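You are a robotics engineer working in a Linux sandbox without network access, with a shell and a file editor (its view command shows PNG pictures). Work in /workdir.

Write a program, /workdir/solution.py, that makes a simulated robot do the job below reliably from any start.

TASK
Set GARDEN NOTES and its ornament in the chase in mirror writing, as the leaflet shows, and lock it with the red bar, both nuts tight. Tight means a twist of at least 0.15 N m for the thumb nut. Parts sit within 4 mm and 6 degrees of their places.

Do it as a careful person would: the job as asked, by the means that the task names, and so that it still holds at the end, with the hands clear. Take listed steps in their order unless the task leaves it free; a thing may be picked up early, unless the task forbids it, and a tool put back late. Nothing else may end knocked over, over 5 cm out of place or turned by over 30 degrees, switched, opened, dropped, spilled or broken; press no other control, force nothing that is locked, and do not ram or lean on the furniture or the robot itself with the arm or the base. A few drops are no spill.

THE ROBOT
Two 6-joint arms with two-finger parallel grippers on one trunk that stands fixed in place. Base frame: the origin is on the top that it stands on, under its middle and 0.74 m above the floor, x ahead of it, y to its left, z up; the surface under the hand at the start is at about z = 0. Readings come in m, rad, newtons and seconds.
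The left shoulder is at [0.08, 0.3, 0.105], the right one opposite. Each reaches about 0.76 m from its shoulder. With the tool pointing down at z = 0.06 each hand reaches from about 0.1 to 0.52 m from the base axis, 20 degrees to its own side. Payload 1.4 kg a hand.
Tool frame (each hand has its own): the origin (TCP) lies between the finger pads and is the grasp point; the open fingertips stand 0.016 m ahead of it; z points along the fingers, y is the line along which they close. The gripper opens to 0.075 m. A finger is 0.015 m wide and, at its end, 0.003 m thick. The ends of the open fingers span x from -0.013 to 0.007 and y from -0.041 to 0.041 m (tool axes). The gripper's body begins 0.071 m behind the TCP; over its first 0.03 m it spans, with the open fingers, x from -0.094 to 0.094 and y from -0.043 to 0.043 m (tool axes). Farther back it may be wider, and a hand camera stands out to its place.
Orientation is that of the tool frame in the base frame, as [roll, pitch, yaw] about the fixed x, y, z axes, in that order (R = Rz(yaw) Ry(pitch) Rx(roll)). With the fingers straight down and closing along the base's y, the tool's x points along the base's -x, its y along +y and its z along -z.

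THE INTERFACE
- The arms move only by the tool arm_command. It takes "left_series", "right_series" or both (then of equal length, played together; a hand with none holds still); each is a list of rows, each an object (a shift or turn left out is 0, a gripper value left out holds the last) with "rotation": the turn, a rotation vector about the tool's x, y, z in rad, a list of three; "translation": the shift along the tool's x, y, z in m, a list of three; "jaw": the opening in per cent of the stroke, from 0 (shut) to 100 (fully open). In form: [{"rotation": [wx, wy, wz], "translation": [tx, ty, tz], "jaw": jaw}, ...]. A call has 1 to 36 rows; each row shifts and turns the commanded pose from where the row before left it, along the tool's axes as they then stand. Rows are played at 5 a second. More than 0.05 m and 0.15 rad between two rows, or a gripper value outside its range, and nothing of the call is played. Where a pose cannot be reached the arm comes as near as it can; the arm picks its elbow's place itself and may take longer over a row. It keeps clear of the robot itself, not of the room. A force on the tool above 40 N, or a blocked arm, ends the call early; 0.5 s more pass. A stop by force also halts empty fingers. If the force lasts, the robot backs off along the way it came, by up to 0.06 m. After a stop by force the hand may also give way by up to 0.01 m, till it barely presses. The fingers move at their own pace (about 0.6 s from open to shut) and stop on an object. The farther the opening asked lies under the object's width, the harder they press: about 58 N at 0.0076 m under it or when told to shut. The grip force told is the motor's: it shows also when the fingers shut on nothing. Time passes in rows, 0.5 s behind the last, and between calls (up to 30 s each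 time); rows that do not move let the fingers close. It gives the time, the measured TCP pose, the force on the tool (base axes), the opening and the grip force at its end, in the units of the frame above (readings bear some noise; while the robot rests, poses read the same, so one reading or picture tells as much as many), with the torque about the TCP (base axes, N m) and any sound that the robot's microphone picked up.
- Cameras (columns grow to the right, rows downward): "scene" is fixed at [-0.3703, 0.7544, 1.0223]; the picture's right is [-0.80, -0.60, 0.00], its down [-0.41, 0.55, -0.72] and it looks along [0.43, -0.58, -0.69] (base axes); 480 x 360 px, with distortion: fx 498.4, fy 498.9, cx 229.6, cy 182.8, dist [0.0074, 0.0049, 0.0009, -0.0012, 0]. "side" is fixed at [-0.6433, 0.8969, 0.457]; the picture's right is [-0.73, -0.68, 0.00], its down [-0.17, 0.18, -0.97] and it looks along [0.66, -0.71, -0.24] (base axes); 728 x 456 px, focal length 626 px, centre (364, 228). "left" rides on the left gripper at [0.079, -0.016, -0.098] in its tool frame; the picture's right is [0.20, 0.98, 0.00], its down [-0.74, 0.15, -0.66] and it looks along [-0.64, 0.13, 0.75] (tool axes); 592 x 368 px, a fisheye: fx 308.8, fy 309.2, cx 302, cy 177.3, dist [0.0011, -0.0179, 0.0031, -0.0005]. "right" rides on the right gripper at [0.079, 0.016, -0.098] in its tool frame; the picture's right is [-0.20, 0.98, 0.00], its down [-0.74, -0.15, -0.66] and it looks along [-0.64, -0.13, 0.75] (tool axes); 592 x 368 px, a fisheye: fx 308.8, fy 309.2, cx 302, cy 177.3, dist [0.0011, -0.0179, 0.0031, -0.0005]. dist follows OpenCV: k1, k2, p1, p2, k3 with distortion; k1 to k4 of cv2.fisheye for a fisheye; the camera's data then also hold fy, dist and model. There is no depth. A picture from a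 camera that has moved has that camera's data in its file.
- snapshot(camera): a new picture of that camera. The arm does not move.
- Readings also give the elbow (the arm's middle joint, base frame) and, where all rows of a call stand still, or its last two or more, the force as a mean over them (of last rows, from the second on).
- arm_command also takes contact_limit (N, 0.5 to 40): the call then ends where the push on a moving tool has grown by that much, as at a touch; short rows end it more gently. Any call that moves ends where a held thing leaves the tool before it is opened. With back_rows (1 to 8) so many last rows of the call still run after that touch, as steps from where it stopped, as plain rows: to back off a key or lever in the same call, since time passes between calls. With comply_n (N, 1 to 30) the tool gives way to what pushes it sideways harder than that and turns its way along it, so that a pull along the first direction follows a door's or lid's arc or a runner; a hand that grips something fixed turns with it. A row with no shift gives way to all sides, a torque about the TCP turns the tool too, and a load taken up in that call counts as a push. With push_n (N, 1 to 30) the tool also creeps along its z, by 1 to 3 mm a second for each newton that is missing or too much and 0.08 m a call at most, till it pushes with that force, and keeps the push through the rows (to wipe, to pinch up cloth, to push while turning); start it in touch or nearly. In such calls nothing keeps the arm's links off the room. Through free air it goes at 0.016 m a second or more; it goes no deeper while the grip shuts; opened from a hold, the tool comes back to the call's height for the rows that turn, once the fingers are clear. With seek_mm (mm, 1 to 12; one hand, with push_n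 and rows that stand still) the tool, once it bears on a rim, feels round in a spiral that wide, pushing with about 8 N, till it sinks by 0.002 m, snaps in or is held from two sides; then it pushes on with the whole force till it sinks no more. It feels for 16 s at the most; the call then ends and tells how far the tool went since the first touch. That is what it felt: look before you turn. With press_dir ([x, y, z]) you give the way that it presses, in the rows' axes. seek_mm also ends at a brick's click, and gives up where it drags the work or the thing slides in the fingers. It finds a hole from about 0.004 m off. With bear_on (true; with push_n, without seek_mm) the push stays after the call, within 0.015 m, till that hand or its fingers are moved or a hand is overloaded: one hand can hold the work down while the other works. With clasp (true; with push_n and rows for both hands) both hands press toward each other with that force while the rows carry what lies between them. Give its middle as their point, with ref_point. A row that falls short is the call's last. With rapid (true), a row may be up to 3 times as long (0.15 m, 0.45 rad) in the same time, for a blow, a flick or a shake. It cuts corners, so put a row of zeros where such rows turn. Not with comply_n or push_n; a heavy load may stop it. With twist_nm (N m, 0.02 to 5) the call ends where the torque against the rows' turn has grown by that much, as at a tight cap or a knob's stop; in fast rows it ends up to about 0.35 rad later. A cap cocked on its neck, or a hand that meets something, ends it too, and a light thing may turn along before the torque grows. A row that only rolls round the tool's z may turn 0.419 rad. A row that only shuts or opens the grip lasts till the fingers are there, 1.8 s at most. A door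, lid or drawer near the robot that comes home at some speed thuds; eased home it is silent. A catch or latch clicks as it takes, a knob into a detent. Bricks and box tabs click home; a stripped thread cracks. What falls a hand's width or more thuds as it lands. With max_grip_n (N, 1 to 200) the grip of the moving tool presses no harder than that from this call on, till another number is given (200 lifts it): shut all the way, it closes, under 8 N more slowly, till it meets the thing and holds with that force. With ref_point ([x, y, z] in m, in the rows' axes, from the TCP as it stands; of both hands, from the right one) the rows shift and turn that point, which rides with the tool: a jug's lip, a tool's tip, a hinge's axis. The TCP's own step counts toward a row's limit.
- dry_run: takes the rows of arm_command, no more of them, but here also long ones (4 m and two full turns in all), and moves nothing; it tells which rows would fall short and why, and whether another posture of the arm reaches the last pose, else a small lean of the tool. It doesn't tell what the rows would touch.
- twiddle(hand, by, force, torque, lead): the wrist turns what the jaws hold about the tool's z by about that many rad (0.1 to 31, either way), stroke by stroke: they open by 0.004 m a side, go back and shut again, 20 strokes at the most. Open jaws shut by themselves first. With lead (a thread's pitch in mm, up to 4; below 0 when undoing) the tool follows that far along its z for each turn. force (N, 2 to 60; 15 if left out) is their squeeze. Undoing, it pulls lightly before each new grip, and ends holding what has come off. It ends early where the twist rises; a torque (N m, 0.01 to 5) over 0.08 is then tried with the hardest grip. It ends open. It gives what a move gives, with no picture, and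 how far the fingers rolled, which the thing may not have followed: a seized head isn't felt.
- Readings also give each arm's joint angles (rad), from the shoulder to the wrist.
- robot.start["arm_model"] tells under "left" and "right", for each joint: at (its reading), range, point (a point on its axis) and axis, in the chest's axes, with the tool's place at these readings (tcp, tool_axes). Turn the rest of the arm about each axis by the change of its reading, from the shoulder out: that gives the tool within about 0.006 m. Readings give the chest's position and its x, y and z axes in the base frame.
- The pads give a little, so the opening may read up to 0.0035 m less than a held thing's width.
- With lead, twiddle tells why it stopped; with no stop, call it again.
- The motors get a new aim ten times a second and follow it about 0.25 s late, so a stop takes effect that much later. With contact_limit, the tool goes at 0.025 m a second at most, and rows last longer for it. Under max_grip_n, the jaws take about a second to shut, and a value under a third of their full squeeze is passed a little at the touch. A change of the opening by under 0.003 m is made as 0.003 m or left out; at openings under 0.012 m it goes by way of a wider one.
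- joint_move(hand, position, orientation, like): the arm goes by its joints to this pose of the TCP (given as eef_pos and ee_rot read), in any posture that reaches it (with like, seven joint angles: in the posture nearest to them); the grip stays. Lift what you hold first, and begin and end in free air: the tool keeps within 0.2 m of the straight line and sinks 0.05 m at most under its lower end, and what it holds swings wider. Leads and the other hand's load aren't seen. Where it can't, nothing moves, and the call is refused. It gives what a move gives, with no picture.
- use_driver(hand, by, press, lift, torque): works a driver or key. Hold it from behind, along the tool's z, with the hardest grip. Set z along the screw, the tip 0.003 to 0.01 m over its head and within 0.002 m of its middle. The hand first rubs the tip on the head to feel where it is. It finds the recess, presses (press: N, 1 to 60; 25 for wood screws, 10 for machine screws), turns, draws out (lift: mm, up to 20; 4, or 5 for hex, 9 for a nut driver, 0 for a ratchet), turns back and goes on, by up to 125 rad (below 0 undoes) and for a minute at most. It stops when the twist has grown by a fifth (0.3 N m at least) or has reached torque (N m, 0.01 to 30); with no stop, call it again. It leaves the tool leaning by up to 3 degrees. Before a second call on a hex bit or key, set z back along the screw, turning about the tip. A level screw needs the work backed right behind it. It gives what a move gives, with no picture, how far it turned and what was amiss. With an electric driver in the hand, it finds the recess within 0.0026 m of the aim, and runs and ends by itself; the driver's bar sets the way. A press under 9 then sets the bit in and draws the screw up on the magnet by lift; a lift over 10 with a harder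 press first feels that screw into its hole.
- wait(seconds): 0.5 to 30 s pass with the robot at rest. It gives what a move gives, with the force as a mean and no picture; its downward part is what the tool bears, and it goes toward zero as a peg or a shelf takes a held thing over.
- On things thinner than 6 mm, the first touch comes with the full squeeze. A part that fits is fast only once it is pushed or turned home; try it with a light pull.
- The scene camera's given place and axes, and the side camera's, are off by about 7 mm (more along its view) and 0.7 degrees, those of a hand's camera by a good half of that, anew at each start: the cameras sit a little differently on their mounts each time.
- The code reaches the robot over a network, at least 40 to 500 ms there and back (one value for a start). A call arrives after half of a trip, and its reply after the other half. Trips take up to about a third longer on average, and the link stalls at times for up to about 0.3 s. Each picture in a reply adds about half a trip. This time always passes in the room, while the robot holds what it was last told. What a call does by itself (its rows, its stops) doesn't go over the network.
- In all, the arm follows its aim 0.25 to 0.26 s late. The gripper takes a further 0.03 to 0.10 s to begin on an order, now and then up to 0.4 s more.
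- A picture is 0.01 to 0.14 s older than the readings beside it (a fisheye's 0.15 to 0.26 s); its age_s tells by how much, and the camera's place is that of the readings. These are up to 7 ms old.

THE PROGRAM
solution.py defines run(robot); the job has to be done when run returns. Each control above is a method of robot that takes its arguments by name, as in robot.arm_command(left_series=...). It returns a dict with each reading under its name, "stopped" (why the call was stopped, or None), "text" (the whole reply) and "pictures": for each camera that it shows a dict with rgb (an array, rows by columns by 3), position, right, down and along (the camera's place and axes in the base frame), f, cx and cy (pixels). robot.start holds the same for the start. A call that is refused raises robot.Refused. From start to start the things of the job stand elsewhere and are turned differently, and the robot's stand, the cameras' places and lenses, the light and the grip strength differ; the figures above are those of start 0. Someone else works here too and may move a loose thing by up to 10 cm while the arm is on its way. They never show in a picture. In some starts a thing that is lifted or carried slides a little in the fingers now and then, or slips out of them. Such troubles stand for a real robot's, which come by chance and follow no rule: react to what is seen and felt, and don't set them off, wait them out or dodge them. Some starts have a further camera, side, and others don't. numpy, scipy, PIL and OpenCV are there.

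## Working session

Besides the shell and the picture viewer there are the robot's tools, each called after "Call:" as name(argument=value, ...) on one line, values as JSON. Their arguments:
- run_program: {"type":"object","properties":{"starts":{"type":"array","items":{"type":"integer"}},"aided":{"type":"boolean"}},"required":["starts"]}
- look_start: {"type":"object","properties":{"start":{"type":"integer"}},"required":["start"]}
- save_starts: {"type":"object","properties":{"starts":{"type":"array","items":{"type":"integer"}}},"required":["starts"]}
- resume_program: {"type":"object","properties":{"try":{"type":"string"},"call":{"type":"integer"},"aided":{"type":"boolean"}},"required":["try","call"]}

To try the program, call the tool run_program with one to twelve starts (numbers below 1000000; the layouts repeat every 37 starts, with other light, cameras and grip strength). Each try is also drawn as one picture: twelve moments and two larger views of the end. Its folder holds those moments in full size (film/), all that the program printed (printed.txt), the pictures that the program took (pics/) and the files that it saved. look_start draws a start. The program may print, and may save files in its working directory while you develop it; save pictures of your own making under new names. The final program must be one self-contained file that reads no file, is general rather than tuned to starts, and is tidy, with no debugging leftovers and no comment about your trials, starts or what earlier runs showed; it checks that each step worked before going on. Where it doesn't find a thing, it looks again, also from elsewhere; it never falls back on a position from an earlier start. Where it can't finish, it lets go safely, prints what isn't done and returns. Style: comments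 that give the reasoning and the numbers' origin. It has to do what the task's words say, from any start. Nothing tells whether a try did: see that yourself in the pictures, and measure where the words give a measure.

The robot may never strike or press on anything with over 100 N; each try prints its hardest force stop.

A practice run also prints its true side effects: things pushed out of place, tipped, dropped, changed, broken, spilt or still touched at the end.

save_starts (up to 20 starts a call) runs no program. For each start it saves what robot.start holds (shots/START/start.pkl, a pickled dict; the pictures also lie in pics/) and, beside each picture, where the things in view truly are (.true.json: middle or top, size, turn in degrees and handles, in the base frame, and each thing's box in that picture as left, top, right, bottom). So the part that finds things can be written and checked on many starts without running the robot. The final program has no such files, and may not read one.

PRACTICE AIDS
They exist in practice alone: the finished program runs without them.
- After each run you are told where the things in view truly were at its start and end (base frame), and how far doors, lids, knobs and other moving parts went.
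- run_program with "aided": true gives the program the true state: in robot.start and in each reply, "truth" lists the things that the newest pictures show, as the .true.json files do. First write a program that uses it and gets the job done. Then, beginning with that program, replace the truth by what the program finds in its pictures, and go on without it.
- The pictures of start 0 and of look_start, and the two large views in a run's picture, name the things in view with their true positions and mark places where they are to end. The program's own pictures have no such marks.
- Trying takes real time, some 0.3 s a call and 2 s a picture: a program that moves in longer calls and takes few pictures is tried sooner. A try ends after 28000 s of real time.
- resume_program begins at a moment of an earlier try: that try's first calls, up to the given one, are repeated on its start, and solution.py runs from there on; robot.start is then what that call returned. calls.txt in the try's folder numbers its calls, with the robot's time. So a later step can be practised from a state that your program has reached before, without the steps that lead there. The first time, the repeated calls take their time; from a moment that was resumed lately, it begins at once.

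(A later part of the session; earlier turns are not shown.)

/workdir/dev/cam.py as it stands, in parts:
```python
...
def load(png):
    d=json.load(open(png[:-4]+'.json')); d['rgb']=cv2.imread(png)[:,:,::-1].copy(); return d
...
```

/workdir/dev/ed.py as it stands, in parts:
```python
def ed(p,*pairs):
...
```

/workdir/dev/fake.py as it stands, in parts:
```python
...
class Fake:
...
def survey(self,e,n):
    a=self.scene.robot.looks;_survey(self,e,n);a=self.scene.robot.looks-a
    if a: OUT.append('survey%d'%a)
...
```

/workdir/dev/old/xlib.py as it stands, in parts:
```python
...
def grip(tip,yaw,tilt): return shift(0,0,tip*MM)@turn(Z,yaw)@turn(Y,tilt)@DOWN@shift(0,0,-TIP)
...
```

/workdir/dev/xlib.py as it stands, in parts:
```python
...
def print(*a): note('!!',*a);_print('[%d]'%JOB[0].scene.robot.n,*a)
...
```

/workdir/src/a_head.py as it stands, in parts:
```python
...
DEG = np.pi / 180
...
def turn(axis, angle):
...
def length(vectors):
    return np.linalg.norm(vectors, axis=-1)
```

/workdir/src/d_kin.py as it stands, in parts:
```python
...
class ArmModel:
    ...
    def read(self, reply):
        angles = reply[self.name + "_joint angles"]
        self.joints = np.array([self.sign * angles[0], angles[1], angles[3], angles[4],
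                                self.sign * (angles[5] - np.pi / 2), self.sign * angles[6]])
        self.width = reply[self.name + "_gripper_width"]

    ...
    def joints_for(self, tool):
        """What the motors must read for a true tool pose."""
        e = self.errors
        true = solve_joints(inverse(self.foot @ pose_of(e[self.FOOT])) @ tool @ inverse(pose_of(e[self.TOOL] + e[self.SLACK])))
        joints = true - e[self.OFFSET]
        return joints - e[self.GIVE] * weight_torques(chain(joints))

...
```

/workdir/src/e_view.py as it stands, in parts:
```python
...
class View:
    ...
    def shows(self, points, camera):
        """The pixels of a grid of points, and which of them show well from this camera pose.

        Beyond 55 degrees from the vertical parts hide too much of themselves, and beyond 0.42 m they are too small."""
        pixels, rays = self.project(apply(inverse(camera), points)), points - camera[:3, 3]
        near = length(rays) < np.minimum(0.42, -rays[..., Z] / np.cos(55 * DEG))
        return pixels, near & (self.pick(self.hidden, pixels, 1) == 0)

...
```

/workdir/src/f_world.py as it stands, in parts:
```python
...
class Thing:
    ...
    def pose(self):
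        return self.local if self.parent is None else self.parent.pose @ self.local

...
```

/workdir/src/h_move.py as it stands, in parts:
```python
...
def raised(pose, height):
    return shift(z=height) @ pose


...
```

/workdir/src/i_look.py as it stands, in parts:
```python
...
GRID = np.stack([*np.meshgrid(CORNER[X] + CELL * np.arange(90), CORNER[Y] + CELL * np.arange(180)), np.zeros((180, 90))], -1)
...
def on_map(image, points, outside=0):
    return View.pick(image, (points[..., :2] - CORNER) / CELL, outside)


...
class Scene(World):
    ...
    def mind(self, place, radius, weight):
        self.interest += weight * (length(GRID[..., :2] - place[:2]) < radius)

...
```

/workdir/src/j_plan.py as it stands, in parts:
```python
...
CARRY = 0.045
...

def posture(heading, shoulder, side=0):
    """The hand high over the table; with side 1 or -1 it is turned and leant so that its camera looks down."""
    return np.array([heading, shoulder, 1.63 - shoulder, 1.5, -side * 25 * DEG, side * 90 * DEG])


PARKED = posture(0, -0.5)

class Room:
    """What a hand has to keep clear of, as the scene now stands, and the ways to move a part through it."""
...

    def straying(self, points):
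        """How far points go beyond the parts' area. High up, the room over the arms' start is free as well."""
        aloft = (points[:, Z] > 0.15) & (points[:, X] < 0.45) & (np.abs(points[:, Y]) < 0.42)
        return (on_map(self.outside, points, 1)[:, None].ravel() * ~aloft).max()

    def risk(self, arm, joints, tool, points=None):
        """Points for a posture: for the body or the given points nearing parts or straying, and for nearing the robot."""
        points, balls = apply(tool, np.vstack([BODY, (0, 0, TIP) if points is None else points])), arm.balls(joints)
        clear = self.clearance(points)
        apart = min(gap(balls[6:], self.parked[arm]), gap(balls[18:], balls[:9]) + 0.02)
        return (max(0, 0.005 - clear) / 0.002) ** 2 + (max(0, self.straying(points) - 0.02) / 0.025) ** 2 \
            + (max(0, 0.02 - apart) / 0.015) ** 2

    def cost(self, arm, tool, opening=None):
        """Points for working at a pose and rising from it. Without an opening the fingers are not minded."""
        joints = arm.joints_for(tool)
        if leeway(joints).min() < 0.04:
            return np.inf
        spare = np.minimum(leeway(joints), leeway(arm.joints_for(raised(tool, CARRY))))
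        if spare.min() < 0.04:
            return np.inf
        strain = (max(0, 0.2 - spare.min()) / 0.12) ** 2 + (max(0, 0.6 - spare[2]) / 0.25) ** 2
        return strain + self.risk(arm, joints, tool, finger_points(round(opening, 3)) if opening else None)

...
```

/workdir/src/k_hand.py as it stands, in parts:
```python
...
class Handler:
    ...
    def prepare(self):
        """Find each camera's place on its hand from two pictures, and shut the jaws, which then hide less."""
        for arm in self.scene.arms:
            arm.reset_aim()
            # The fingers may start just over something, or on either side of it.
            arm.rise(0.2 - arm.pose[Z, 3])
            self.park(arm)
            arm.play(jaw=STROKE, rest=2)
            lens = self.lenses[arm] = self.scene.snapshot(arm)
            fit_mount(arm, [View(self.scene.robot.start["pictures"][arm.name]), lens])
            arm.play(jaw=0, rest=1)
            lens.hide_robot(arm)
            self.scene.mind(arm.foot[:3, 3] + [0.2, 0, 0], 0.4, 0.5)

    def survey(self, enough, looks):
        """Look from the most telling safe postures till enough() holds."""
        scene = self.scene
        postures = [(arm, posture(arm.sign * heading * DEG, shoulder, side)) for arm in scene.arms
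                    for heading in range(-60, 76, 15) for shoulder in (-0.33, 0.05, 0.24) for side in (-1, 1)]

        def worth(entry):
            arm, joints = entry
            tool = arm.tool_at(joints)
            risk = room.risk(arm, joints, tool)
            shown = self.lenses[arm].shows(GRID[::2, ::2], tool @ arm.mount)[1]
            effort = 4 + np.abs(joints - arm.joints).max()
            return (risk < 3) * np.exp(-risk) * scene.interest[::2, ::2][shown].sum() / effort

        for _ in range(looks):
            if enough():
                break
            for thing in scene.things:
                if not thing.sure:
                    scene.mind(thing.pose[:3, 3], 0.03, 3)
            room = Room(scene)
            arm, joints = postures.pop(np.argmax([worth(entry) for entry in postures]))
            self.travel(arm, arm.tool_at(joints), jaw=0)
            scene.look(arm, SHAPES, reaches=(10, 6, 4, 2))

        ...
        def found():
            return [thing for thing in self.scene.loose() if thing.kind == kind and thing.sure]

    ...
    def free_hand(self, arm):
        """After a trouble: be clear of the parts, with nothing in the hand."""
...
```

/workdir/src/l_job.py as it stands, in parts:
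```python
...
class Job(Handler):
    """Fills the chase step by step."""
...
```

```bash
cd /workdir && cat src/l_job.py; cat dev/reg.py dev/xlib.py dev/fake.py dev/S.py dev/ed.py dev/show.py
```

```text
# ---------------------------------------------------------------- the job

# The leaflet's rows from left to right, with the head wall at the top: GARDEN, and NOTES with the leaf, mirrored.
ROWS = [[*"NEDRAG"], ["leaf", *"SETON"], []]
# The nuts' thread, measured from how they sink as they turn.
PITCH = 0.001
# How far each kind enters beside its place and over it (mm); the gaps leave room for the fingers and for errors.
ENTRY = dict.fromkeys(WIDTH, (5, -3, 2)) | dict(stick=(0, -7, 2), bar=(0, 0, 11), nut=(0, 0, 0))

Place = namedtuple("Place", "kind pose ends_row")


def layout():
    """The leaflet's steps: each part with its pose in the chase, packed against the head wall and to the left."""
    places, y = [], HEAD
    for row in ROWS:
        places.append(("stick", 0, y - STICK_WIDTH / 2, FLOOR, False))
        x, y = -SIDE, y - STICK_WIDTH
        for kind in row:
            places.append((kind, x + WIDTH[kind] / 2, y - BLOCK_LENGTH / 2, FLOOR, kind == row[-1]))
            x += WIDTH[kind]
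        y -= BLOCK_LENGTH
    places.append(("bar", 0, STUD_Y, FLOOR, False))
    places += [("nut", x, STUD_Y, FLOOR + BAR_TOP, False) for x in (-STUD_X, STUD_X)]
    return [Place(kind, shift(x * MM, y * MM, z * MM), last) for kind, x, y, z, last in places]


class Job(Handler):
    """Fills the chase step by step."""

    def at(self, place, x=0.0, y=0.0, z=0.0, lean=0.0):
        """A pose so many mm from a place."""
        return self.chase.pose @ place.pose @ shift(x * MM, y * MM, z * MM) @ turn(Y, lean)

    def holding(self, arm, place, *offset):
        """The tool's pose that has the held part so many mm from its place."""
        return self.at(place, *offset) @ inverse(arm.held.local)

    def misfit(self, thing, place):
        """How far (mm) the part's corners lie from where they belong, along each axis of the chase."""
        corners = footprint(thing.kind)
        offs = [apply(inverse(self.at(place)) @ thing.pose @ same, corners) - corners for same in symmetries(thing.kind)]
        return np.abs(min(offs, key=lambda off: np.abs(off).sum())).max(0) / MM

    def stir(self):
        """A push may have moved the chase and anything in it a little."""
        self.scene.loosen(self.chase, sliding(0.0005, 0.003))
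        for thing in self.scene.fixed:
            self.scene.loosen(thing, sliding(0.0007, 0.007))

    def check(self, thing, place):
        """The task allows 4 mm; the rest is left for the error of the pictures."""
        if thing not in self.scene.things or not thing.confirmed:
            raise Trouble(f"the {thing.kind} is not seen in its place")
        if self.misfit(thing, place).max() > 3:
            raise Trouble(f"the {thing.kind} lies {self.misfit(thing, place).max():.0f} mm off its place")

    def finals(self, room, place):
        """The ways to hold a part that let a hand set it in, each with its cost."""
        found = []
        for arm, grip in itertools.product(self.scene.arms, grips_on(place.kind)):
            if place.kind == "nut":
                turns = self.stroke(room, arm, place, grip) if abs(grip.tilt) < 20 * DEG else []
                cost = 12 / np.ptp(turns) + 10 * abs(grip.tilt) if len(turns) > 3 else np.inf
            else:
                cost = room.cost(arm, self.at(place, *ENTRY[place.kind]) @ grip.pose, grip.span + 0.001)
            if cost < np.inf and grip.quarter % 2 == 0:
                found.append((cost, arm, grip))
        return found

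    def fetch(self, place):
        """Get a part for this place into a hand, by way of the table where one grip won't do."""
        for _ in range(4):
            things = self.find(place.kind)
            things = [thing for thing in things if thing.parent is self.chase] or things
            finals = self.finals(Room(self.scene, things[0] if things[0].parent else None), place)
            moves = [Room(self.scene, thing).next_move(thing, finals, self.at(place), self.banned) for thing in things]
            move = min(moves, key=lambda move: move.cost)
            if move.cost == np.inf:
                raise Trouble(f"no hand can bring the {place.kind} to its place")
            self.take(move)
            if move.spot is None:
                return move.arm
            self.put_down(move.arm, move.spot)
        raise Trouble(f"the {place.kind} does not come to lie as it should")

    def hover(self, arm, place, *offset, within=0.0012):
        """Hold the part just over what it must clear, and correct that from a picture."""
        for _ in range(4):
            tool = self.holding(arm, place, *offset)
            arm.settle(tool, 0.002)
            self.follow(arm)
            if length((tool - self.holding(arm, place, *offset))[:3, 3]) < 2 * within:
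                break
        if length((arm.pose - self.holding(arm, place, *offset))[:2, 3]) > within:
            arm.settle(self.holding(arm, place, *offset), within, 6)

    def set_block(self, arm, place):
        """Enter clear of the others and slide home. The arm is soft sideways (0.5 N a mm), so aiming 3 mm too far
        packs the row. The last block has 2 mm to spare, so it packs the row from above the wall and then goes down."""
        thing, (x, y, z) = arm.held, ENTRY[place.kind]
        self.hover(arm, place, x, y, BLOCK_TOP + 5)
        if place.ends_row:
            over_wall = WALL_TOP - FLOOR + 4
            arm.lower(self.holding(arm, place, x, y, over_wall))
            arm.shake(self.holding(arm, place, -3, y, over_wall))
            x = -3
        arm.lower(self.holding(arm, place, x, y, z))
        arm.glide(self.holding(arm, place, x, 1, z), self.holding(arm, place, -3, 2, z), pace=0.003)
        arm.shake(self.holding(arm, place, -3, 2, z))
        arm.glide(self.holding(arm, place, -1, 0.5, -1), pace=0.002)
        self.stir()
        self.release(arm, self.chase)
        self.check(thing, place)

    def set_stick(self, arm, place):
        """A stick has 2 mm to spare in length, so one end goes in first and finds its wall, then the other follows."""
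        thing, (_, y, z) = arm.held, ENTRY["stick"]
        room = Room(self.scene)
        end = min((1, -1), key=lambda end: room.cost(arm, self.holding(arm, place, 0, y, 10, end * 5 * DEG)))
        # Leant by 5 degrees its ends lie 7 mm under and over its middle.
        lean = end * 5 * DEG
        self.hover(arm, place, -4 * end, y, BLOCK_TOP + 10, lean)
        arm.lower(self.holding(arm, place, -4 * end, y, z + 7.5, lean))
        arm.shake(self.holding(arm, place, 4 * end, y, z + 7.5, lean))
        arm.glide(*[self.holding(arm, place, 4 * end, y, z + 7.5 * share, lean * share) for share in np.linspace(1, 0, 6)],
                  pace=0.002)
        arm.glide(self.holding(arm, place, end, y, -0.5), pace=0.002)
        self.stir()
        self.release(arm, self.chase, 0.004)
        if not thing.confirmed or self.misfit(thing, place)[X] > 2.5:
            raise Trouble("the stick does not lie between the walls")
        self.push_home(arm, thing, place)
        self.check(thing, place)

    def push_home(self, arm, stick, place):
        """Push the stick to the head with the shut fingers, which are 4 mm thick where they touch it.

        The bar will have only 1 mm to spare, so all must be packed."""
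        touch = -STICK_WIDTH / 2 - 4
        for beyond in (6, 9, 12):
            short = (inverse(self.at(place)) @ stick.pose)[Y, 3] / MM
            behind, ahead = (self.at(place, 0, y) @ arm.grip.pose for y in (short + touch - 4, touch + beyond))
            arm.glide(raised(behind, 0.025), jaw=0, rest=2)
            arm.lower(behind)
            arm.glide(ahead, pace=0.003)
            arm.shake(ahead)
            arm.glide(self.at(place, 0, touch - 4) @ arm.grip.pose, pace=0.005)
            arm.rise(CARRY)
            self.stir()
            self.scene.loosen(self.chase, sliding(0.002, 0.01))
            self.scene.put(stick, self.chase, place.pose, lying(0.0015, 0.02))
            self.scene.look(arm, reaches=(10, 6, 4, 2))
            if stick not in self.scene.things or self.misfit(stick, place)[Y] < 1:
                return

    def set_bar(self, arm, place):
        """The fingers don't fit between bar and stick, so the bar is let go half way down the studs."""
        thing, studs = arm.held, STUD_TOP - FLOOR
        for _ in range(4):
            self.hover(arm, place, 0, 0, studs + 3, within=0.0007)
            for _ in range(2):
                arm.shake(self.holding(arm, place, 0, 0, studs - 3.5))
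            if self.misfit(thing, place)[Z] < studs - 2:
                break
        else:
            raise Trouble("the bar does not go onto the studs")
        arm.lower(self.holding(arm, place, *ENTRY["bar"]))
        self.release(arm, self.chase, 0.006)
        self.check(thing, place)

    def stroke(self, room, arm, place, grip):
        """The longest run of turns round a stud at which the hand is at ease, clockwise."""
        turns = np.arange(0, -4 * np.pi, -10 * DEG)
        costs = np.tile([room.cost(arm, self.at(place) @ turn(Z, angle) @ grip.pose) for angle in turns[:36]], 2)
        runs = [list(run) for easy, run in itertools.groupby(range(72), lambda i: costs[i] < costs.min() + 1.5) if easy]
        return turns[max(runs, key=len)[:36]] if runs else []

    def set_nut(self, arm, place):
        nut = arm.held
        turns = self.stroke(Room(self.scene), arm, place, arm.grip)
        stud = place._replace(pose=place.pose @ turn(Z, turns[0]))
        top = STUD_TOP - FLOOR - BAR_TOP
        self.carry(arm, self.at(stud, 0, 0, CARRY / MM - BAR_TOP))
        for _ in range(4):
            self.hover(arm, stud, 0, 0, top + 3, within=0.0007)
            arm.shake(self.holding(arm, stud, 0, 0, top - 2.5))
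            # On the stud it sinks 2.5 mm into its lead-in; on the stud's rim it stays above the top.
            if self.height(nut, place) > top - 1.3:
                arm.play(rest=3, push_n=5, seek_mm=3)
            if self.height(nut, place) < top - 1:
                break
        else:
            raise Trouble("the nut does not go onto the stud")
        self.screw(arm, nut, place, turns)

    def height(self, thing, place):
        return (inverse(self.at(place)) @ thing.pose)[Z, 3] / MM

    def screw(self, arm, nut, place, turns):
        """Run the nut down stroke by stroke, till the twist rises with the nut on the bar."""
        scene, grip, hold = self.scene, arm.grip, inverse(nut.local)
        arm.held = None
        scene.put(nut, self.chase, place.pose @ shift(z=self.height(nut, place) * MM), [0.0005] * 3 + [0.003] * 3)
        scene.fixed.append(nut)

        def tool(angle, down=0.0):
            """The nut is round, so its pose counts only as a place."""
            return self.at(place, 0, 0, self.height(nut, place) - down / MM) @ turn(Z, angle) @ hold

        def twist(start, pace, torque):
            """Turn on to the stroke's end, bearing down a little. Returns the turn at which the twist stopped it."""
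            angles = np.append(np.arange(start, turns[-1], -pace)[1:], turns[-1])
            tools = [tool(angle, 0.0007 + PITCH * (start - angle) / (2 * np.pi)) for angle in angles]
            if arm.glide(*tools, pace=0.045, rest=1, twist_nm=torque):
                middle = (turns[0] + turns[-1]) / 2
                return middle + wrap(yaw_of(inverse(self.at(place)) @ arm.pose @ inverse(hold)) - middle)

        try:
            for count in range(int(12 * 2 * np.pi / np.ptp(turns)) + 6):
                # Fast strokes stop up to 0.35 rad (0.16 N m) late; the slow try after it proves the twist.
                stop = twist(turns[0], 0.14, 0.2)
                tight = stop is not None and twist(stop, 0.04, 0.27) is not None
                arm.play(jaw=grip.span + 0.01, rest=2)
                turned = turns[0] - (turns[-1] if stop is None else stop)
                nut.local = raised(nut.local, -PITCH * turned / (2 * np.pi))
                scene.loosen(nut, [0, 0, 0.0006, 0, 0, 0])
                scene.loosen(self.chase, sliding(0.0005, 0.01))
                if tight:
                    break
                hold = grip.pose
                back = np.linspace(turns[0] - turned, turns[0], int(turned / 0.14) + 2)
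                arm.glide(*[tool(angle, -0.001) for angle in back], pace=0.045)
                arm.settle(tool(turns[0]), tries=2)
                if count < 2 or count % 3 == 1:
                    scene.look(arm)
                    if not nut.confirmed:
                        raise Trouble("the nut is not seen on its stud")
                if length((arm.pose - tool(turns[0]))[:3, 3]) > 0.0015:
                    arm.settle(tool(turns[0]))
                arm.play(jaw=0, rest=2)
                if not arm.holds(grip):
                    arm.play(jaw=grip.span + 0.01, rest=2)
                    raise Trouble("the jaws missed the nut on its stud")
            else:
                raise Trouble("the nut does not get tight")
            arm.rise(CARRY - 0.01)
            scene.look(arm)
            if self.height(nut, place) > 2:
                raise Trouble(f"the nut sticks {self.height(nut, place):.0f} mm over the bar")
        finally:
            scene.fixed.remove(nut)

    def fill(self, place):
        """Do one step of the leaflet, trying again after a trouble."""
        self.banned.clear()
        for attempt in range(10):
            try:
                for arm in self.scene.arms:
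                    self.free_hand(arm) if attempt else None
                arm = self.fetch(place)
                thing = arm.held
                if place.kind == "nut":
                    self.set_nut(arm, place)
                else:
                    self.carry(arm, self.at(place, *ENTRY[place.kind][:2], CARRY / MM - FLOOR))
                    {"stick": self.set_stick, "bar": self.set_bar}.get(place.kind, self.set_block)(arm, place)
                self.scene.fixed.append(thing)
                return
            except Trouble as trouble:
                print(f"{place.kind}: {trouble}")
        raise Trouble(f"the {place.kind} could not be set")

    def complete(self):
        kinds = ["chase"] + [place.kind for place in layout()]
        return all(sum(thing.sure for thing in self.scene.of_kind(kind)) >= kinds.count(kind) for kind in kinds)

    def withdraw(self):
        for arm in self.scene.arms:
            self.free_hand(arm)
        for arm in self.scene.arms:
            self.park(arm)


def run(robot):
    job, places = Job(robot), layout()
    try:
        job.prepare()
        job.survey(job.complete, 25)
        if not job.scene.of_kind("chase"):
            raise Trouble("the chase is not to be found")
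        while places:
            job.fill(places[0])
            places.pop(0)
    except Trouble as trouble:
        print(f"Stopped: {trouble}.")
    job.withdraw()
    print("Not done: " + ", ".join(place.kind for place in places) if places else "The forme is set and locked.")

# ======== dev only ========
import pickle,time,sys,types,io,zlib,traceback
np.set_printoptions(precision=1,suppress=True,linewidth=220)
U6=np.r_[[1e3]*3,[57.3]*3]
_m=types.ModuleType('sol');sys.modules['sol']=_m
for _k,_c in list(globals().items()):
    if isinstance(_c,type) and _c.__module__==Thing.__module__ and _k!='Thing': _c.__module__='sol';setattr(_m,_k,_c)
Thing.__module__='sol';_m.Thing=Thing
class Pk(pickle.Pickler):
    def persistent_id(s,o):
        if type(o).__name__=='Log': return 'robot'
        if isinstance(o,dict) and ('pictures' in o or 'truth' in o): return ('d',{k:v for k,v in o.items() if k not in('pictures','truth')})
        if isinstance(o,View) and not s.views: return 'view'
def dumps(o,views=False): f=io.BytesIO();p=Pk(f);p.views=views;p.dump(o);return zlib.compress(f.getvalue(),1)
def loads(b,robot=None):
    u=pickle.Unpickler(io.BytesIO(zlib.decompress(b)));u.persistent_load=lambda i:robot if i=='robot' else None if i=='view' else i[1];return u.load()
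KIND={'type chase':'chase','spacing stick':'stick','leaf block':'leaf','red clamp bar':'bar'}
def kind_of(t): return KIND.get(t['name']) or ('nut' if 'nut' in t['name'] else t['name'][7].upper())
def tpose(t): return shift(*t['centre'][:2],0)@turn(Z,t['yaw']*DEG)
LOGF=open('log.txt','a',buffering=1);JOB=[None];PLACE=[None]
_print=print;RT=[0,0,0];T0=time.time()
def note(*a): _print(*a,file=LOGF)
def print(*a): note('!!',*a);_print('[%d]'%JOB[0].scene.robot.n,*a)
def where():
    f=sys._getframe(2);n=[]
    while f and f.f_code.co_name!='run':
        if f.f_code.co_name not in('play','glide','g','look','snapshot','<listcomp>','fill','xfill','xlook'): n.append(f.f_code.co_name)
        f=f.f_back
    return '.'.join(n[:3][::-1])
class Log:
    def __init__(s,robot,n=0): s._r=robot;s.n=n;s.start=robot.start;s.Refused=robot.Refused;s.pic=None;s.truth=None;s.t=0
    def __getattr__(s,k):
        f=getattr(s._r,k)
        def g(**kw):
            s.n+=1;t0=time.time()
            try: r=f(**kw)
            except s.Refused as e: note(s.n,where(),k,'REFUSED',e);raise
            RT[k=='snapshot']+=time.time()-t0;RT[2]+=k=='snapshot'
            if k=='snapshot': s.pic=r['pictures'][kw['camera']];s.truth=r.get('truth');return r
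            h=kw.get('hand') or('left' if 'left_series' in kw else 'right');s.t=r['time']
            arm=[a for a in JOB[0].scene.arms if a.name==h][0];old=arm.joints,arm.width;arm.read(r)
            lag=(solve_joints(inverse(arm.foot)@arm.aim)-arm.joints)*1e3
            rel=''
            if PLACE[0] and JOB[0].scene.of_kind('chase'):
                p=inverse(JOB[0].at(PLACE[0]))@(arm.held.pose if arm.held else arm.pose)
                if length(p[:2,3])<.04: rel=('H' if arm.held else 'T')+str(step_of(p)*U6 if arm.held else p[:3,3]*1e3)
            note(s.n,'%.0f'%r['time'],h[0],where(),'' if k=='arm_command' else k,rel,'lag',lag.round().astype(int),'F',np.round(r[h+'_contact_force']).astype(int),'M%.2f'%r[h+'_moment'][2],'w%.1f'%(arm.width*1e3),('STOP '+r['stopped'][:110]) if r['stopped'] else '')
            if 'push_n' in kw or r['stopped'] or 'short' in r['text']: _print(s.n,r['text'][:1500],file=open('texts.txt','a'))
            arm.joints,arm.width=old
            return r
        return g
_look=Scene.look
def xlook(self,arm,*a,**k):
    before=dumps(self);n0=set(self.things);v=_look(self,arm,*a,**k);R=self.robot
    pic=dict(R.pic);pic['rgb']=cv2.imencode('.png',pic['rgb'])[1]
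    pickle.dump(dict(n=R.n,h=arm.name,pic=pic,truth=R.truth,before=before,args=(a,k),tag=where(),after=dumps(self)),open('looks.pkl','ab'))
    s=' '.join('%s%s:%d/%.2f'%(t.kind,'*' if t is arm.held else '' if t in n0 else '+',t.shown,t.support) for t in self.things if t is arm.held or t not in n0 or t.shown>=12 and(t.support<.6 or t.kind=='chase'))
    held='held'+str(step_of(arm.held.local@arm.grip.pose)*U6) if arm.held else ''
    note(R.n,'LOOK',arm.name[0],where(),len(self.things),s,held,'LOST '+' '.join(t.kind for t in n0 if t not in self.things) if n0-set(self.things) else '')
    return v
Scene.look=xlook
_init=Job.__init__
def xinit(self,robot): JOB[0]=self;_init(self,robot if isinstance(robot,Log) else Log(robot))
Job.__init__=xinit
_fill=Job.fill
def xfill(self,place):
    R=self.scene.robot;i=[np.allclose(p.pose,place.pose) for p in layout()].index(True);PLACE[0]=place
    open('ck%02d.pkl'%i,'wb').write(dumps((self,R.n),True));note('=====',i,place.kind,'call',R.n,'t %.0f'%R.t,'real %.0f moves %.0f pics %.0f n %d cpu %.0f'%(time.time()-T0,*RT,time.process_time()))
    _fill(self,place);t=self.scene.fixed[-1];note('DONE',i,place.kind,step_of(inverse(self.at(place))@t.pose)*U6,'%d/%.2f'%(t.shown,t.support))
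    if i>=LAST: raise Trouble('dev stop')
Job.fill=xfill;LAST=99
_take=Job.take
def take(self,m):
    note('TAKE',m.thing.kind,m.arm.name,m.grip.quarter,round(m.grip.tilt/DEG),'cost %.1f'%m.cost,m.thing.pose[:2,3]*1e3,'' if m.spot is None else 'spot%s'%(m.spot[:2,3]*1e3));_take(self,m)
Job.take=take
_fm=fit_mount
def fit_mount(arm,views): a=_fm(arm,views);note('mount',arm.name,'%.2f'%a,arm.mount[:3,3]*1e3);return a
def resume(robot,run_dir,i):
    """use as run(): continue from checkpoint i of an earlier try"""
    R=Log(robot);job,R.n=loads(open(f'/workdir/runs/{run_dir}/ck{i:02d}.pkl','rb').read(),R);JOB[0]=job
    try:
        for p in layout()[i:]: job.fill(p)
    except Trouble as t: print('Stopped',t)
    job.withdraw()
# offline logic/planner check with perfect kinematics and perception. usage: fake.py starts...
exec(open('/workdir/dev/S.py').read())
import json
class Fake:
    class Refused(Exception): pass
    def __init__(s,k):
        s.start=pickle.load(open(f'/workdir/shots/{k}/start.pkl','rb'));s.t=0;s.looks=0
        T=json.load(open(f'/workdir/shots/{k}/pics/000_scene.true.json'))['things']
        s.truth=[(kind_of(t),tpose(t)) for t in T];s.m={h:ArmModel(h) for h in('right','left')}
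        for m in s.m.values(): m.read(s.start);m.aim=m.foot@chain(m.joints)[-1]
        rng=np.random.default_rng(k);need=['nut','nut']+[x for x in('bar','R') if x not in[a for a,_ in s.truth]]
        P=np.array([p[:2,3] for _,p in s.truth])
        for kind in need:
            while True:
                w=rng.dirichlet(np.ones(len(P))*.15);p=shift(*(w@P+rng.normal(0,.03,2)))@turn(Z,rng.uniform(0,6.3));pts=apply(p,outline_points(kind))
                if all((np.abs(apply(inverse(q),pts))[:,:2]-SHAPES[kk][0].high[:2]).max(1).min()>.02 for kk,q in s.truth): break
            s.truth.append((kind,p))
        s.spun=0;s.far=0
    def reply(s,stopped=None):
        r=dict(stopped=stopped,time=s.t,text='')
        for h,m in s.m.items():
            q=m.joints;r[h+'_joint angles']=[m.sign*q[0],q[1],0,q[2],q[3],m.sign*q[4]+np.pi/2,m.sign*q[5]];r[h+'_gripper_width']=m.width
        return r
    def joint_move(s,hand,**k): m=s.m[hand];m.aim=m.foot@chain(m.joints)[-1];return s.reply()
    def arm_command(s,left_series=None,right_series=None,**o):
        h='left' if left_series else 'right';m=s.m[h];rows=left_series or right_series;assert 0<len(rows)<=36;s.t+=.8
        for r in rows:
            assert length(np.array(r['translation']))<=.05 and length(np.array(r['rotation']))<=.15,r
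            m.aim=m.aim@pose_of(np.r_[r['translation'],r['rotation']]);s.t+=max(.2,length(np.array(r['translation']))/.025*('contact_limit' in o))
            q=solve_joints(inverse(m.foot)@m.aim);s.far=min(s.far,leeway(q).min());m.joints=q
            if 'jaw' in r:
                m.width=r['jaw']*STROKE/100;s.t+=.6
                if r['jaw']==0 and SC[0]:
                    for t in SC[0].things:
                        if t.kind!='chase' and length((t.pose-m.aim)[:2,3])<.012 and abs(m.aim[2,3]-t.pose[2,3])<.034:
                            c=np.abs((inverse(m.aim)@t.pose)[1,:2]);m.width=2*SHAPES[t.kind][0].high[c.argmax()]-.0007
            if 'twist_nm' in o:
                nut=SC[0].fixed[-1]
                if nut.local[2,3]<(FLOOR+BAR_TOP+.3)*MM: return s.reply('twist')
        return s.reply()
    def snapshot(s,camera): return dict(pictures=s.start['pictures'])
SC=[None]
def look(self,arm,search=(),reaches=()):
    SC[0]=self;R=self.robot;R.t+=.6;R.looks+=1
    v=self.views.get(arm) or self.snapshot(arm);self.views[arm]=v;v.hide_robot(arm,self.arms);v.camera=arm.pose@arm.mount
    for e in list(R.truth):
        if search and v.shows(apply(e[1],outline_points(e[0])*.8)[None],v.camera)[1].mean()>(.7 if e[0]=='chase' else .9): self.add(Thing(*e),lying(.001,.01));R.truth=[x for x in R.truth if x is not e]
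    for t in self.things:
        t.shown,t.support=50,.9
        if v.shows(t.pose[None,None,:3,3],v.camera)[1].all(): t.seen_from.append(v.camera[:3,3])
    v.rgb[:]=100;self.chart(arm,v);return v
Scene.look=look;fit_mount=lambda *a:1;try_out=lambda *a:(1,None)
_take=Job.take
def take(self,m):
    OUT.append('%s:%s%d/%d=%.0f%s'%(m.thing.kind,m.arm.name[0],m.grip.quarter,round(m.grip.tilt/DEG),m.cost,'' if m.spot is None else '>'));_take(self,m)
Job.take=take
_screw=Job.screw
def screw(self,arm,nut,place,turns): OUT.append('(%.0f)'%(np.ptp(turns)/DEG));_screw(self,arm,nut,place,turns)
Job.screw=screw
_survey=Job.survey
def survey(self,e,n):
    a=self.scene.robot.looks;_survey(self,e,n);a=self.scene.robot.looks-a
    if a: OUT.append('survey%d'%a)
Job.survey=survey
for k in map(int,sys.argv[1:]):
    OUT=[];R=Fake(k);t=time.time();run(R);print(k,'t%.0f looks%d cpu%.0f lim%.2f'%(R.t,R.looks,time.time()-t,R.far),' '.join(OUT),flush=True)
import glob,os
os.environ.setdefault('OMP_NUM_THREADS','1');os.environ.setdefault('OPENBLAS_NUM_THREADS','1')
for f in sorted(glob.glob('/workdir/src/*.py'))+['/workdir/dev/reg.py']: exec(compile(open(f).read(),f,'exec'))
def sheet(ims,n,f='/tmp/m1.png'):
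    ims=list(ims)
    while len(ims)%n: ims.append(ims[0]*0)
    cv2.imwrite(f,np.vstack([np.hstack(ims[r:r+n]) for r in range(0,len(ims),n)])[:,:,::-1])
def overlay(rgb,view,things,poses,k=2,gam=1):
    im=cv2.resize((255*(rgb/255.)**gam).astype(np.uint8),None,fx=k,fy=k,interpolation=cv2.INTER_CUBIC)
    e=Edges(view,things,poses,2)
    if len(e.pixels):
        for u,a,b in zip(e.pixels,e.offsets,e.steepness): cv2.circle(im,tuple(np.round((u*k+(k-1)/2)*4).astype(int)),3,(0,255,0) if abs(a)<1 and b>.04 else (0,0,255),-1,shift=2)
    return im
def recs(run,ns=None):
    f=open(f'/workdir/runs/{run}/looks.pkl','rb')
    while True:
        try: r=pickle.load(f)
        except (EOFError,pickle.UnpicklingError): return
        if ns is None or r['n'] in ns: r['pic']['rgb']=cv2.imdecode(r['pic']['rgb'],1);r['run']=run;yield r
class PicRobot:
    def __init__(s,r): s.r=r
    def snapshot(s,camera): return dict(pictures={camera:s.r['pic']})
def state(r,key='after'):
    sc=loads(r[key],PicRobot(r));arm=sc.arms[r['h']=='left'];return sc,arm
def replay(r):
    sc,arm=state(r,'before');sc.look(arm,*r['args'][0],**r['args'][1]);return sc,arm
def view_of(r,sc,arm): v=View(r['pic']);v.hide_robot(arm,sc.arms);v.camera=arm.pose@arm.mount;return v
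def draw(r,k=1.5,gam=.8,label=True,st=None,dots=True):
    sc,a=st or state(r);v=view_of(r,sc,a);ps=sc.poses_in(a)
    im=overlay(r['pic']['rgb'],v,sc.things,ps,k,gam) if sc.things and dots else cv2.resize((255*(r['pic']['rgb']/255.)**gam).astype(np.uint8),None,fx=k,fy=k,interpolation=cv2.INTER_CUBIC)
    for t,p in zip(sc.things,ps):
        if label and t.shown: cv2.putText(im,'%s %.2f'%(t.kind,t.support),tuple(int(z) for z in v.project(p[:3,3])*k+[-20,22]),0,.4,(200,0,200),1,cv2.LINE_AA)
    cv2.putText(im,'%s %d %s'%(r['run'],r['n'],r['tag']),(4,14),0,.45,(255,255,0),1,cv2.LINE_AA)
    return im
def ed(p,*pairs):
    p='/workdir/src/'+p+'.py' if '/' not in p else p;s=open(p).read()
    for a,b in zip(pairs[::2],pairs[1::2]):
        if isinstance(a,tuple):
            i=s.index(a[0]);j=s.index(a[1],i+1);s=s[:i]+b+s[j:]
        else:
            assert s.count(a)==1,(s.count(a),a);s=s.replace(a,b)
    open(p,'w').write(s)
# show.py run n1 n2 ... [k=1.3] [raw] [re] -> /tmp/m1.png
exec(open('/workdir/dev/S.py').read())
a=sys.argv[2:];k=float(([x[2:] for x in a if x.startswith('k=')]+[1.3])[0]);ns=[int(x) for x in a if x.isdigit()]
ims=[draw(r,k,dots='raw' not in a,label='raw' not in a,st=replay(r) if 're' in a else None) for r in recs(sys.argv[1],ns)]
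sheet(ims,1 if len(ims)==1 else 2 if len(ims)<=4 or k>1 else 3)
```

```bash
cd /workdir && nproc && free -g | head -2 && python3 - <<'E'
exec(open('dev/ed.py').read())
ed('j_plan',
('    def straying(self','    def risk(self'),
'''    def straying(self, points):
        """How far points go beyond the parts' area. The higher they are, the farther they may, as the leaflet leans
        back; high up, the room over the arms' start is free as well."""
        aloft = (points[:, Z] > 0.15) & (points[:, X] < 0.45) & (np.abs(points[:, Y]) < 0.42)
        beyond = on_map(self.outside, points, 1).ravel() - 0.3 * np.clip(points[:, Z] - 0.04, 0, 0.12)
        return (beyond * ~aloft).max()

''',
'def cost(self, arm, tool, opening=None):','def cost(self, arm, tool, opening=None, rise=CARRY):',
'arm.joints_for(raised(tool, CARRY))))','arm.joints_for(raised(tool, rise))))',
'PARKED = posture(0, -0.5)','PARKED = np.array([0, -0.6, 2.05, 1.5, 0, 0])')
ed('l_job','turn(Z, angle) @ grip.pose) for angle in turns[:36]], 2)','turn(Z, angle) @ grip.pose, rise=0.02)\n                         for angle in turns[:36]], 2)',
'costs[i] < costs.min() + 1.5','costs[i] < costs.min() + 2',
'''                for arm in self.scene.arms:
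                    self.free_hand(arm) if attempt else None
''','''                for arm in self.scene.arms if attempt else ():
                    self.free_hand(arm)
''')
E
(timeout 500 python3 dev/fake.py 12 16 > /tmp/f1.txt 2>&1 &) ; timeout 500 python3 dev/fake.py 18 4 > /tmp/f2.txt 2>&1; sleep 5; cat /tmp/f1.txt /tmp/f2.txt | cut -c1-600
```

```text
2
               total        used        free      shared  buff/cache   available
Mem:               3           0           3           0           0           3
The forme is set and locked.
12 t1438 looks89 cpu13 lim-0.00 survey10 stick:r0/0=1 N:r0/-16=1 E:r0/0=0 D:l2/-16=1 R:r2/0=5> R:r0/-8=1 A:l0/0=4> A:l2/0=1 G:r0/-8=3 stick:l2/-8=3 leaf:l0/0=4> leaf:r2/16=1 S:r0/-8=1 E:l2/-16=2 T:l0/0=4> T:r0/-8=1 O:r0/-16=2 N:l2/-24=5 stick:l2/-24=4 bar:r0/-24=4 nut:r0/-16=7 (200) nut:l0/-8=5 (220)
The forme is set and locked.
18 t1477 looks93 cpu12 lim-0.00 survey12 stick:l2/-8=1 N:r0/0=0 E:l2/-16=1 D:l2/-8=2 R:r0/0=1 A:l2/-8=1 G:r0/-8=2 stick:l2/-16=4 leaf:l2/-32=4 S:r0/0=1 E:r2/0=4> E:r0/-8=1 T:l2/-24=2 O:r1/16=6> O:r0/-16=1 N:l0/16=1 stick:r0/16=19> stick:r0/-8=3 bar:r0/-16=3 nut:r0/-8=5 (190) nut:r0/-16=10 (110)
The forme is set and locked.
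4 t1502 looks96 cpu10 lim-0.00 survey12 stick:l2/0=1 N:r2/-24=2 E:l2/-16=2 D:l0/-16=5> D:l2/0=1 R:r0/0=4> R:l2/0=1 A:l0/-16=5> A:l2/0=0 G:r0/16=2 stick:l2/0=2 leaf:l2/0=1 S:r0/24=3 E:r0/16=2 T:l0/-16=5> T:l2/8=1 O:r2/-24=2 N:l2/8=2 stick:r0/0=6> stick:l2/-8=3 bar:l2/8=3 nut:r0/0=6> nut:l0/0=3 (240) nut:r0/0=6> nut:l0/0=3 (240)
```

```bash
cd /workdir && sleep 20; cat /tmp/f1.txt | cut -c1-900; cp runs/020_start0/printed.txt /dev/null; ls shots/16/pics
```

```text
The forme is set and locked.
12 t1438 looks89 cpu13 lim-0.00 survey10 stick:r0/0=1 N:r0/-16=1 E:r0/0=0 D:l2/-16=1 R:r2/0=5> R:r0/-8=1 A:l0/0=4> A:l2/0=1 G:r0/-8=3 stick:l2/-8=3 leaf:l0/0=4> leaf:r2/16=1 S:r0/-8=1 E:l2/-16=2 T:l0/0=4> T:r0/-8=1 O:r0/-16=2 N:l2/-24=5 stick:l2/-24=4 bar:r0/-24=4 nut:r0/-16=7 (200) nut:l0/-8=5 (220)
000_left.json
000_left.png
000_left.true.json
000_right.json
000_right.png
000_right.true.json
000_scene.json
000_scene.png
000_scene.true.json
000_side.json
000_side.png
000_side.true.json
```

View /workdir/shots/16/pics/000_scene.png

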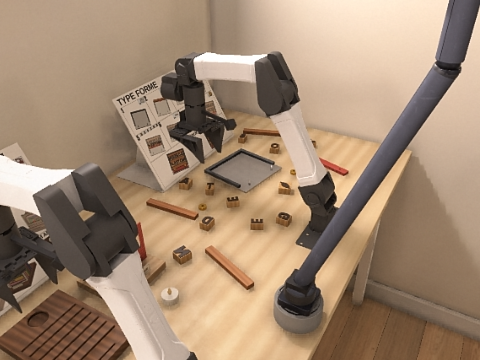

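```bash
cd /workdir && sleep 30; cat /tmp/f1.txt | cut -c1-1200; python3 - <<'E'
import json
T=json.load(open('/workdir/shots/16/pics/000_scene.true.json'))['things']
for t in T: print(t['name'],[round(x,3) for x in t['centre']],t['yaw'],t['size'])
E
```

```text
The forme is set and locked.
12 t1438 looks89 cpu13 lim-0.00 survey10 stick:r0/0=1 N:r0/-16=1 E:r0/0=0 D:l2/-16=1 R:r2/0=5> R:r0/-8=1 A:l0/0=4> A:l2/0=1 G:r0/-8=3 stick:l2/-8=3 leaf:l0/0=4> leaf:r2/16=1 S:r0/-8=1 E:l2/-16=2 T:l0/0=4> T:r0/-8=1 O:r0/-16=2 N:l2/-24=5 stick:l2/-24=4 bar:r0/-24=4 nut:r0/-16=7 (200) nut:l0/-8=5 (220)
N: no N is to be found
N: no N is to be found
N: no N is to be found
N: no N is to be found
N: no N is to be found
N: no N is to be found
N: no N is to be found
N: no N is to be found
N: no N is to be found
N: no N is to be found
Stopped: the N could not be set.
Not done: N, stick, bar, nut, nut
16 t2307 looks318 cpu40 lim-0.00 survey25 stick:r0/0=1 N:r0/16=1 E:r0/8=0 D:r2/8=0 R:r0/8=0 A:r2/-16=2 G:r2/8=1 stick:r2/-8=3 leaf:r0/16=1 S:r2/-32=6 E:r2/0=0 T:r2/0=0 O:r0/-8=4 survey25 survey25 survey25 survey25 survey25 survey25 survey25 survey25 survey25 survey25
type chase [0.375, -0.438, 0.013] -100.0 [0.182, 0.171, 0.027]
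spacing stick [0.447, -0.159, 0.007] 3.0 [0.16, 0.021, 0.013]
letter g block [0.155, -0.266, 0.012] -90.0 [0.027, 0.034, 0.023]
letter a block [0.485, -0.278, 0.012] -168.0 [0.03, 0.034, 0.023]
letter d block [0.323, -0.149, 0.012] -178.0 [0.026, 0.034, 0.023]
letter e block [0.207, -0.21, 0.012] 118.0 [0.02, 0.034, 0.023]
letter n block [0.256, -0.693, 0.012] 158.0 [0.032, 0.034, 0.023]
spacing stick [0.193, -0.043, 0.007] 159.0 [0.16, 0.021, 0.013]
letter n block [0.308, -0.018, 0.012] 162.0 [0.032, 0.034, 0.023]
letter o block [0.347, -0.607, 0.012] -164.0 [0.029, 0.034, 0.023]
letter t block [0.405, -0.29, 0.012] -156.0 [0.023, 0.034, 0.023]
letter e block [0.312, -0.265, 0.012] 131.0 [0.02, 0.034, 0.023]
letter s block [0.479, -0.618, 0.012] -170.0 [0.021, 0.034, 0.023]
leaf block [0.215, -0.402, 0.012] 19.0 [0.035, 0.034, 0.023]
spacing stick [0.435, -0.707, 0.007] 20.0 [0.16, 0.021, 0.013]
red clamp bar [0.162, -0.603, 0.005] -17.0 [0.16, 0.024, 0.01]
```

```bash
cd /workdir && cat > /tmp/t1.py <<'E'
import sys
sys.argv=['x']
exec(open('/workdir/dev/fake.py').read())
OUT=[]
R=Fake(16);job=Job(R);job.prepare()
_tr=Job.travel
def tr(self,arm,tool,jaw=None):
    _tr(self,arm,tool,jaw);print(arm.name[0],(arm.joints/DEG).round(),(arm.pose@arm.mount)[:3,3]*1e3,[e[0] for e in R.truth],[t.kind for t in self.scene.things if not t.sure])
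Job.travel=tr
job.survey(job.complete,25)
print([(e[0],e[1][:2,3]*1e3) for e in R.truth])
E
python3 /tmp/t1.py | cut -c1-220
```

```text
r [ 30.  14.  80.  86. -25.  90.] [291.4  -4.7 323.1] ['chase', 'stick', 'G', 'A', 'D', 'E', 'N', 'stick', 'N', 'O', 'T', 'E', 'S', 'leaf', 'stick', 'bar', 'nut', 'nut', 'R'] []
r [ 45.  14.  80.  86. -25.  90.] [207.1  45.1 323.1] ['chase', 'stick', 'G', 'A', 'D', 'N', 'O', 'T', 'E', 'S', 'leaf', 'stick', 'bar', 'nut', 'nut', 'R'] ['E', 'stick', 'N']
r [  0.  14.  80.  86. -25.  90.] [ 408.  -160.   323.1] ['chase', 'stick', 'G', 'A', 'D', 'N', 'O', 'T', 'E', 'S', 'leaf', 'stick', 'bar', 'nut', 'nut', 'R'] []
r [-15.   3.  91.  86. -25.  90.] [ 384.6 -242.   330.3] ['chase', 'G', 'N', 'O', 'T', 'E', 'S', 'leaf', 'stick', 'bar', 'nut'] ['stick', 'A', 'D', 'nut', 'R']
r [  0. -19. 112.  86. -25.  90.] [ 259.7 -160.   316.4] ['chase', 'N', 'O', 'S', 'leaf', 'stick', 'bar', 'nut'] ['stick', 'G', 'T', 'E']
l [-15. -19. 112.  86. -25.  90.] [257.9 391.9 316. ] ['chase', 'N', 'O', 'S', 'leaf', 'stick', 'bar', 'nut'] []
r [ 45. -19. 112.  86.  25. -90.] [ 277.3 -280.7  316. ] ['chase', 'N', 'O', 'S', 'leaf', 'stick', 'bar', 'nut'] []
r [ 30. -19. 112.  86.  25. -90.] [ 274.9 -337.6  316. ] ['chase', 'N', 'O', 'S', 'stick', 'bar'] ['leaf', 'nut']
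l [-30. -19. 112.  86.  25. -90.] [163.   78.9 316.4] ['chase', 'N', 'O', 'S', 'stick', 'bar'] []
l [  0.  14.  80.  86.  25. -90.] [408.  160.  323.1] ['chase', 'N', 'O', 'S', 'stick', 'bar'] []
r [-45. -19. 112.  86. -25.  90.] [ 300.3 -342.2  316.4] ['chase', 'N', 'O', 'S', 'stick', 'bar'] []
r [-30. -19. 112.  86. -25.  90.] [ 303.  -278.6  316.4] ['N', 'O', 'S', 'stick', 'bar'] ['chase']
r [-45.   3.  91.  86. -25.  90.] [ 370.1 -412.   330.3] ['N', 'O', 'S', 'stick', 'bar'] []
r [-45.  14.  80.  86. -25.  90.] [ 405.1 -447.1  323.1] ['N', 'stick', 'bar'] ['O', 'S']
l [ 30. -19. 112.  86.  25. -90.] [303.  278.6 316.4] ['N', 'stick', 'bar'] []
r [ 75. -19. 112.  86. -25.  90.] [-23.6 -70.8 316.4] ['N', 'stick', 'bar'] []
l [-30. -19. 112.  86. -25.  90.] [274.9 337.6 316. ] ['N', 'stick', 'bar'] []
r [ -0. -19. 112.  86.  25. -90.] [ 227.3 -440.   316. ] ['N', 'stick', 'bar'] []
r [-15.   3.  91.  86.  25. -90.] [ 280.8 -504.1  329.9] ['N', 'stick', 'bar'] []
l [-75. -19. 112.  86.  25. -90.] [-23.6  70.8 316.4] ['N', 'stick', 'bar'] []
l [-45. -19. 112.  86.  25. -90.] [102.2  59.7 316.4] ['N', 'stick', 'bar'] []
l [ 15.   3.  91.  86.  25. -90.] [384.6 242.  330.3] ['N', 'stick', 'bar'] []
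r [ 15. -19. 112.  86.  25. -90.] [ 257.9 -391.9  316. ] ['N', 'stick', 'bar'] []
r [ 60. -19. 112.  86.  25. -90.] [ 264.9 -225.1  316. ] ['N', 'stick', 'bar'] []
l [-45. -19. 112.  86. -25.  90.] [277.3 280.7 316. ] ['N', 'stick', 'bar'] []
[('N', array([ 256., -693.])), ('stick', array([ 435., -707.])), ('bar', array([ 162., -603.]))]
```

```bash
cd /workdir && python3 - <<'E'
exec(open('dev/ed.py').read())
ed('j_plan',
('def posture(','PARKED ='),
'''def posture(heading, shoulder, side, lean):
    """The hand high over the table, turned to a side (1, -1 or 0). Its camera looks outward, or with a lean down."""
    return np.array([heading, shoulder, 1.63 - shoulder, 1.5, -side * lean, side * 90 * DEG])


''')
ed('k_hand',
'self.scene.mind(arm.foot[:3, 3] + [0.2, 0, 0], 0.4, 0.5)','self.scene.mind(arm.foot[:3, 3] + [0.15, 0, 0], 0.5, 0.5)',
('        postures = [(arm','        def worth'),
'''        leans = [(side, lean * DEG) for side in (-1, 1) for lean in (0, 25)] + [(0, 0)]
        postures = [(arm, posture(arm.sign * heading * DEG, shoulder, *lean)) for arm in scene.arms
                    for heading in range(-75, 76, 15) for shoulder in (-0.33, 0.05, 0.24) for lean in leans]
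        grid = GRID[::2, ::2]

''',
'shows(GRID[::2, ::2], tool','shows(grid, tool',
'scene.interest[::2, ::2][shown].sum() / effort','interest[shown].sum() / effort',
'''            room = Room(scene)
            arm, joints = postures''','''            # The parts lie together, so what is missing is likely near what is found.
            apart = np.min([length(grid - thing.pose[:3, 3]) for thing in scene.things] or [0], 0)
            room, interest = Room(scene), scene.interest[::2, ::2] * (0.1 + np.exp(-(apart / 0.2) ** 2))
            arm, joints = postures''')
E
cat > dev/fsurvey.py <<'E'
import sys
ks=list(map(int,sys.argv[1:]));sys.argv=['x']
exec(open('/workdir/dev/fake.py').read())
for k in ks:
    OUT=[];R=Fake(k);job=Job(R);job.prepare();t=time.time();job.survey(job.complete,25);print(k,R.looks,'cpu%.0f'%(time.time()-t),[e[0] for e in R.truth],end='; ',flush=True)
E
python3 dev/fsurvey.py $(seq 0 2 36) > /tmp/f1.txt & python3 dev/fsurvey.py $(seq 1 2 36); wait; echo; cat /tmp/f1.txt
```

```text
1 23 cpu7 []; 3 19 cpu6 []; 5 20 cpu7 []; 7 13 cpu4 []; 9 12 cpu4 []; 11 14 cpu4 []; 13 17 cpu5 []; 15 12 cpu4 []; 17 12 cpu4 []; 19 12 cpu4 []; 21 25 cpu8 ['chase']; 23 19 cpu6 []; 25 14 cpu4 []; 27 13 cpu4 []; 29 17 cpu5 []; 31 14 cpu4 []; 33 13 cpu4 []; 35 11 cpu3 []; 
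0 14 cpu4 []; 2 10 cpu3 []; 4 25 cpu8 ['chase']; 6 12 cpu4 []; 8 21 cpu7 []; 10 18 cpu6 []; 12 15 cpu5 []; 14 18 cpu6 []; 16 25 cpu8 []; 18 12 cpu4 []; 20 14 cpu4 []; 22 14 cpu4 []; 24 10 cpu3 []; 26 25 cpu8 ['bar']; 28 18 cpu6 []; 30 17 cpu5 []; 32 19 cpu6 []; 34 13 cpu4 []; 36 11 cpu3 []; 
```

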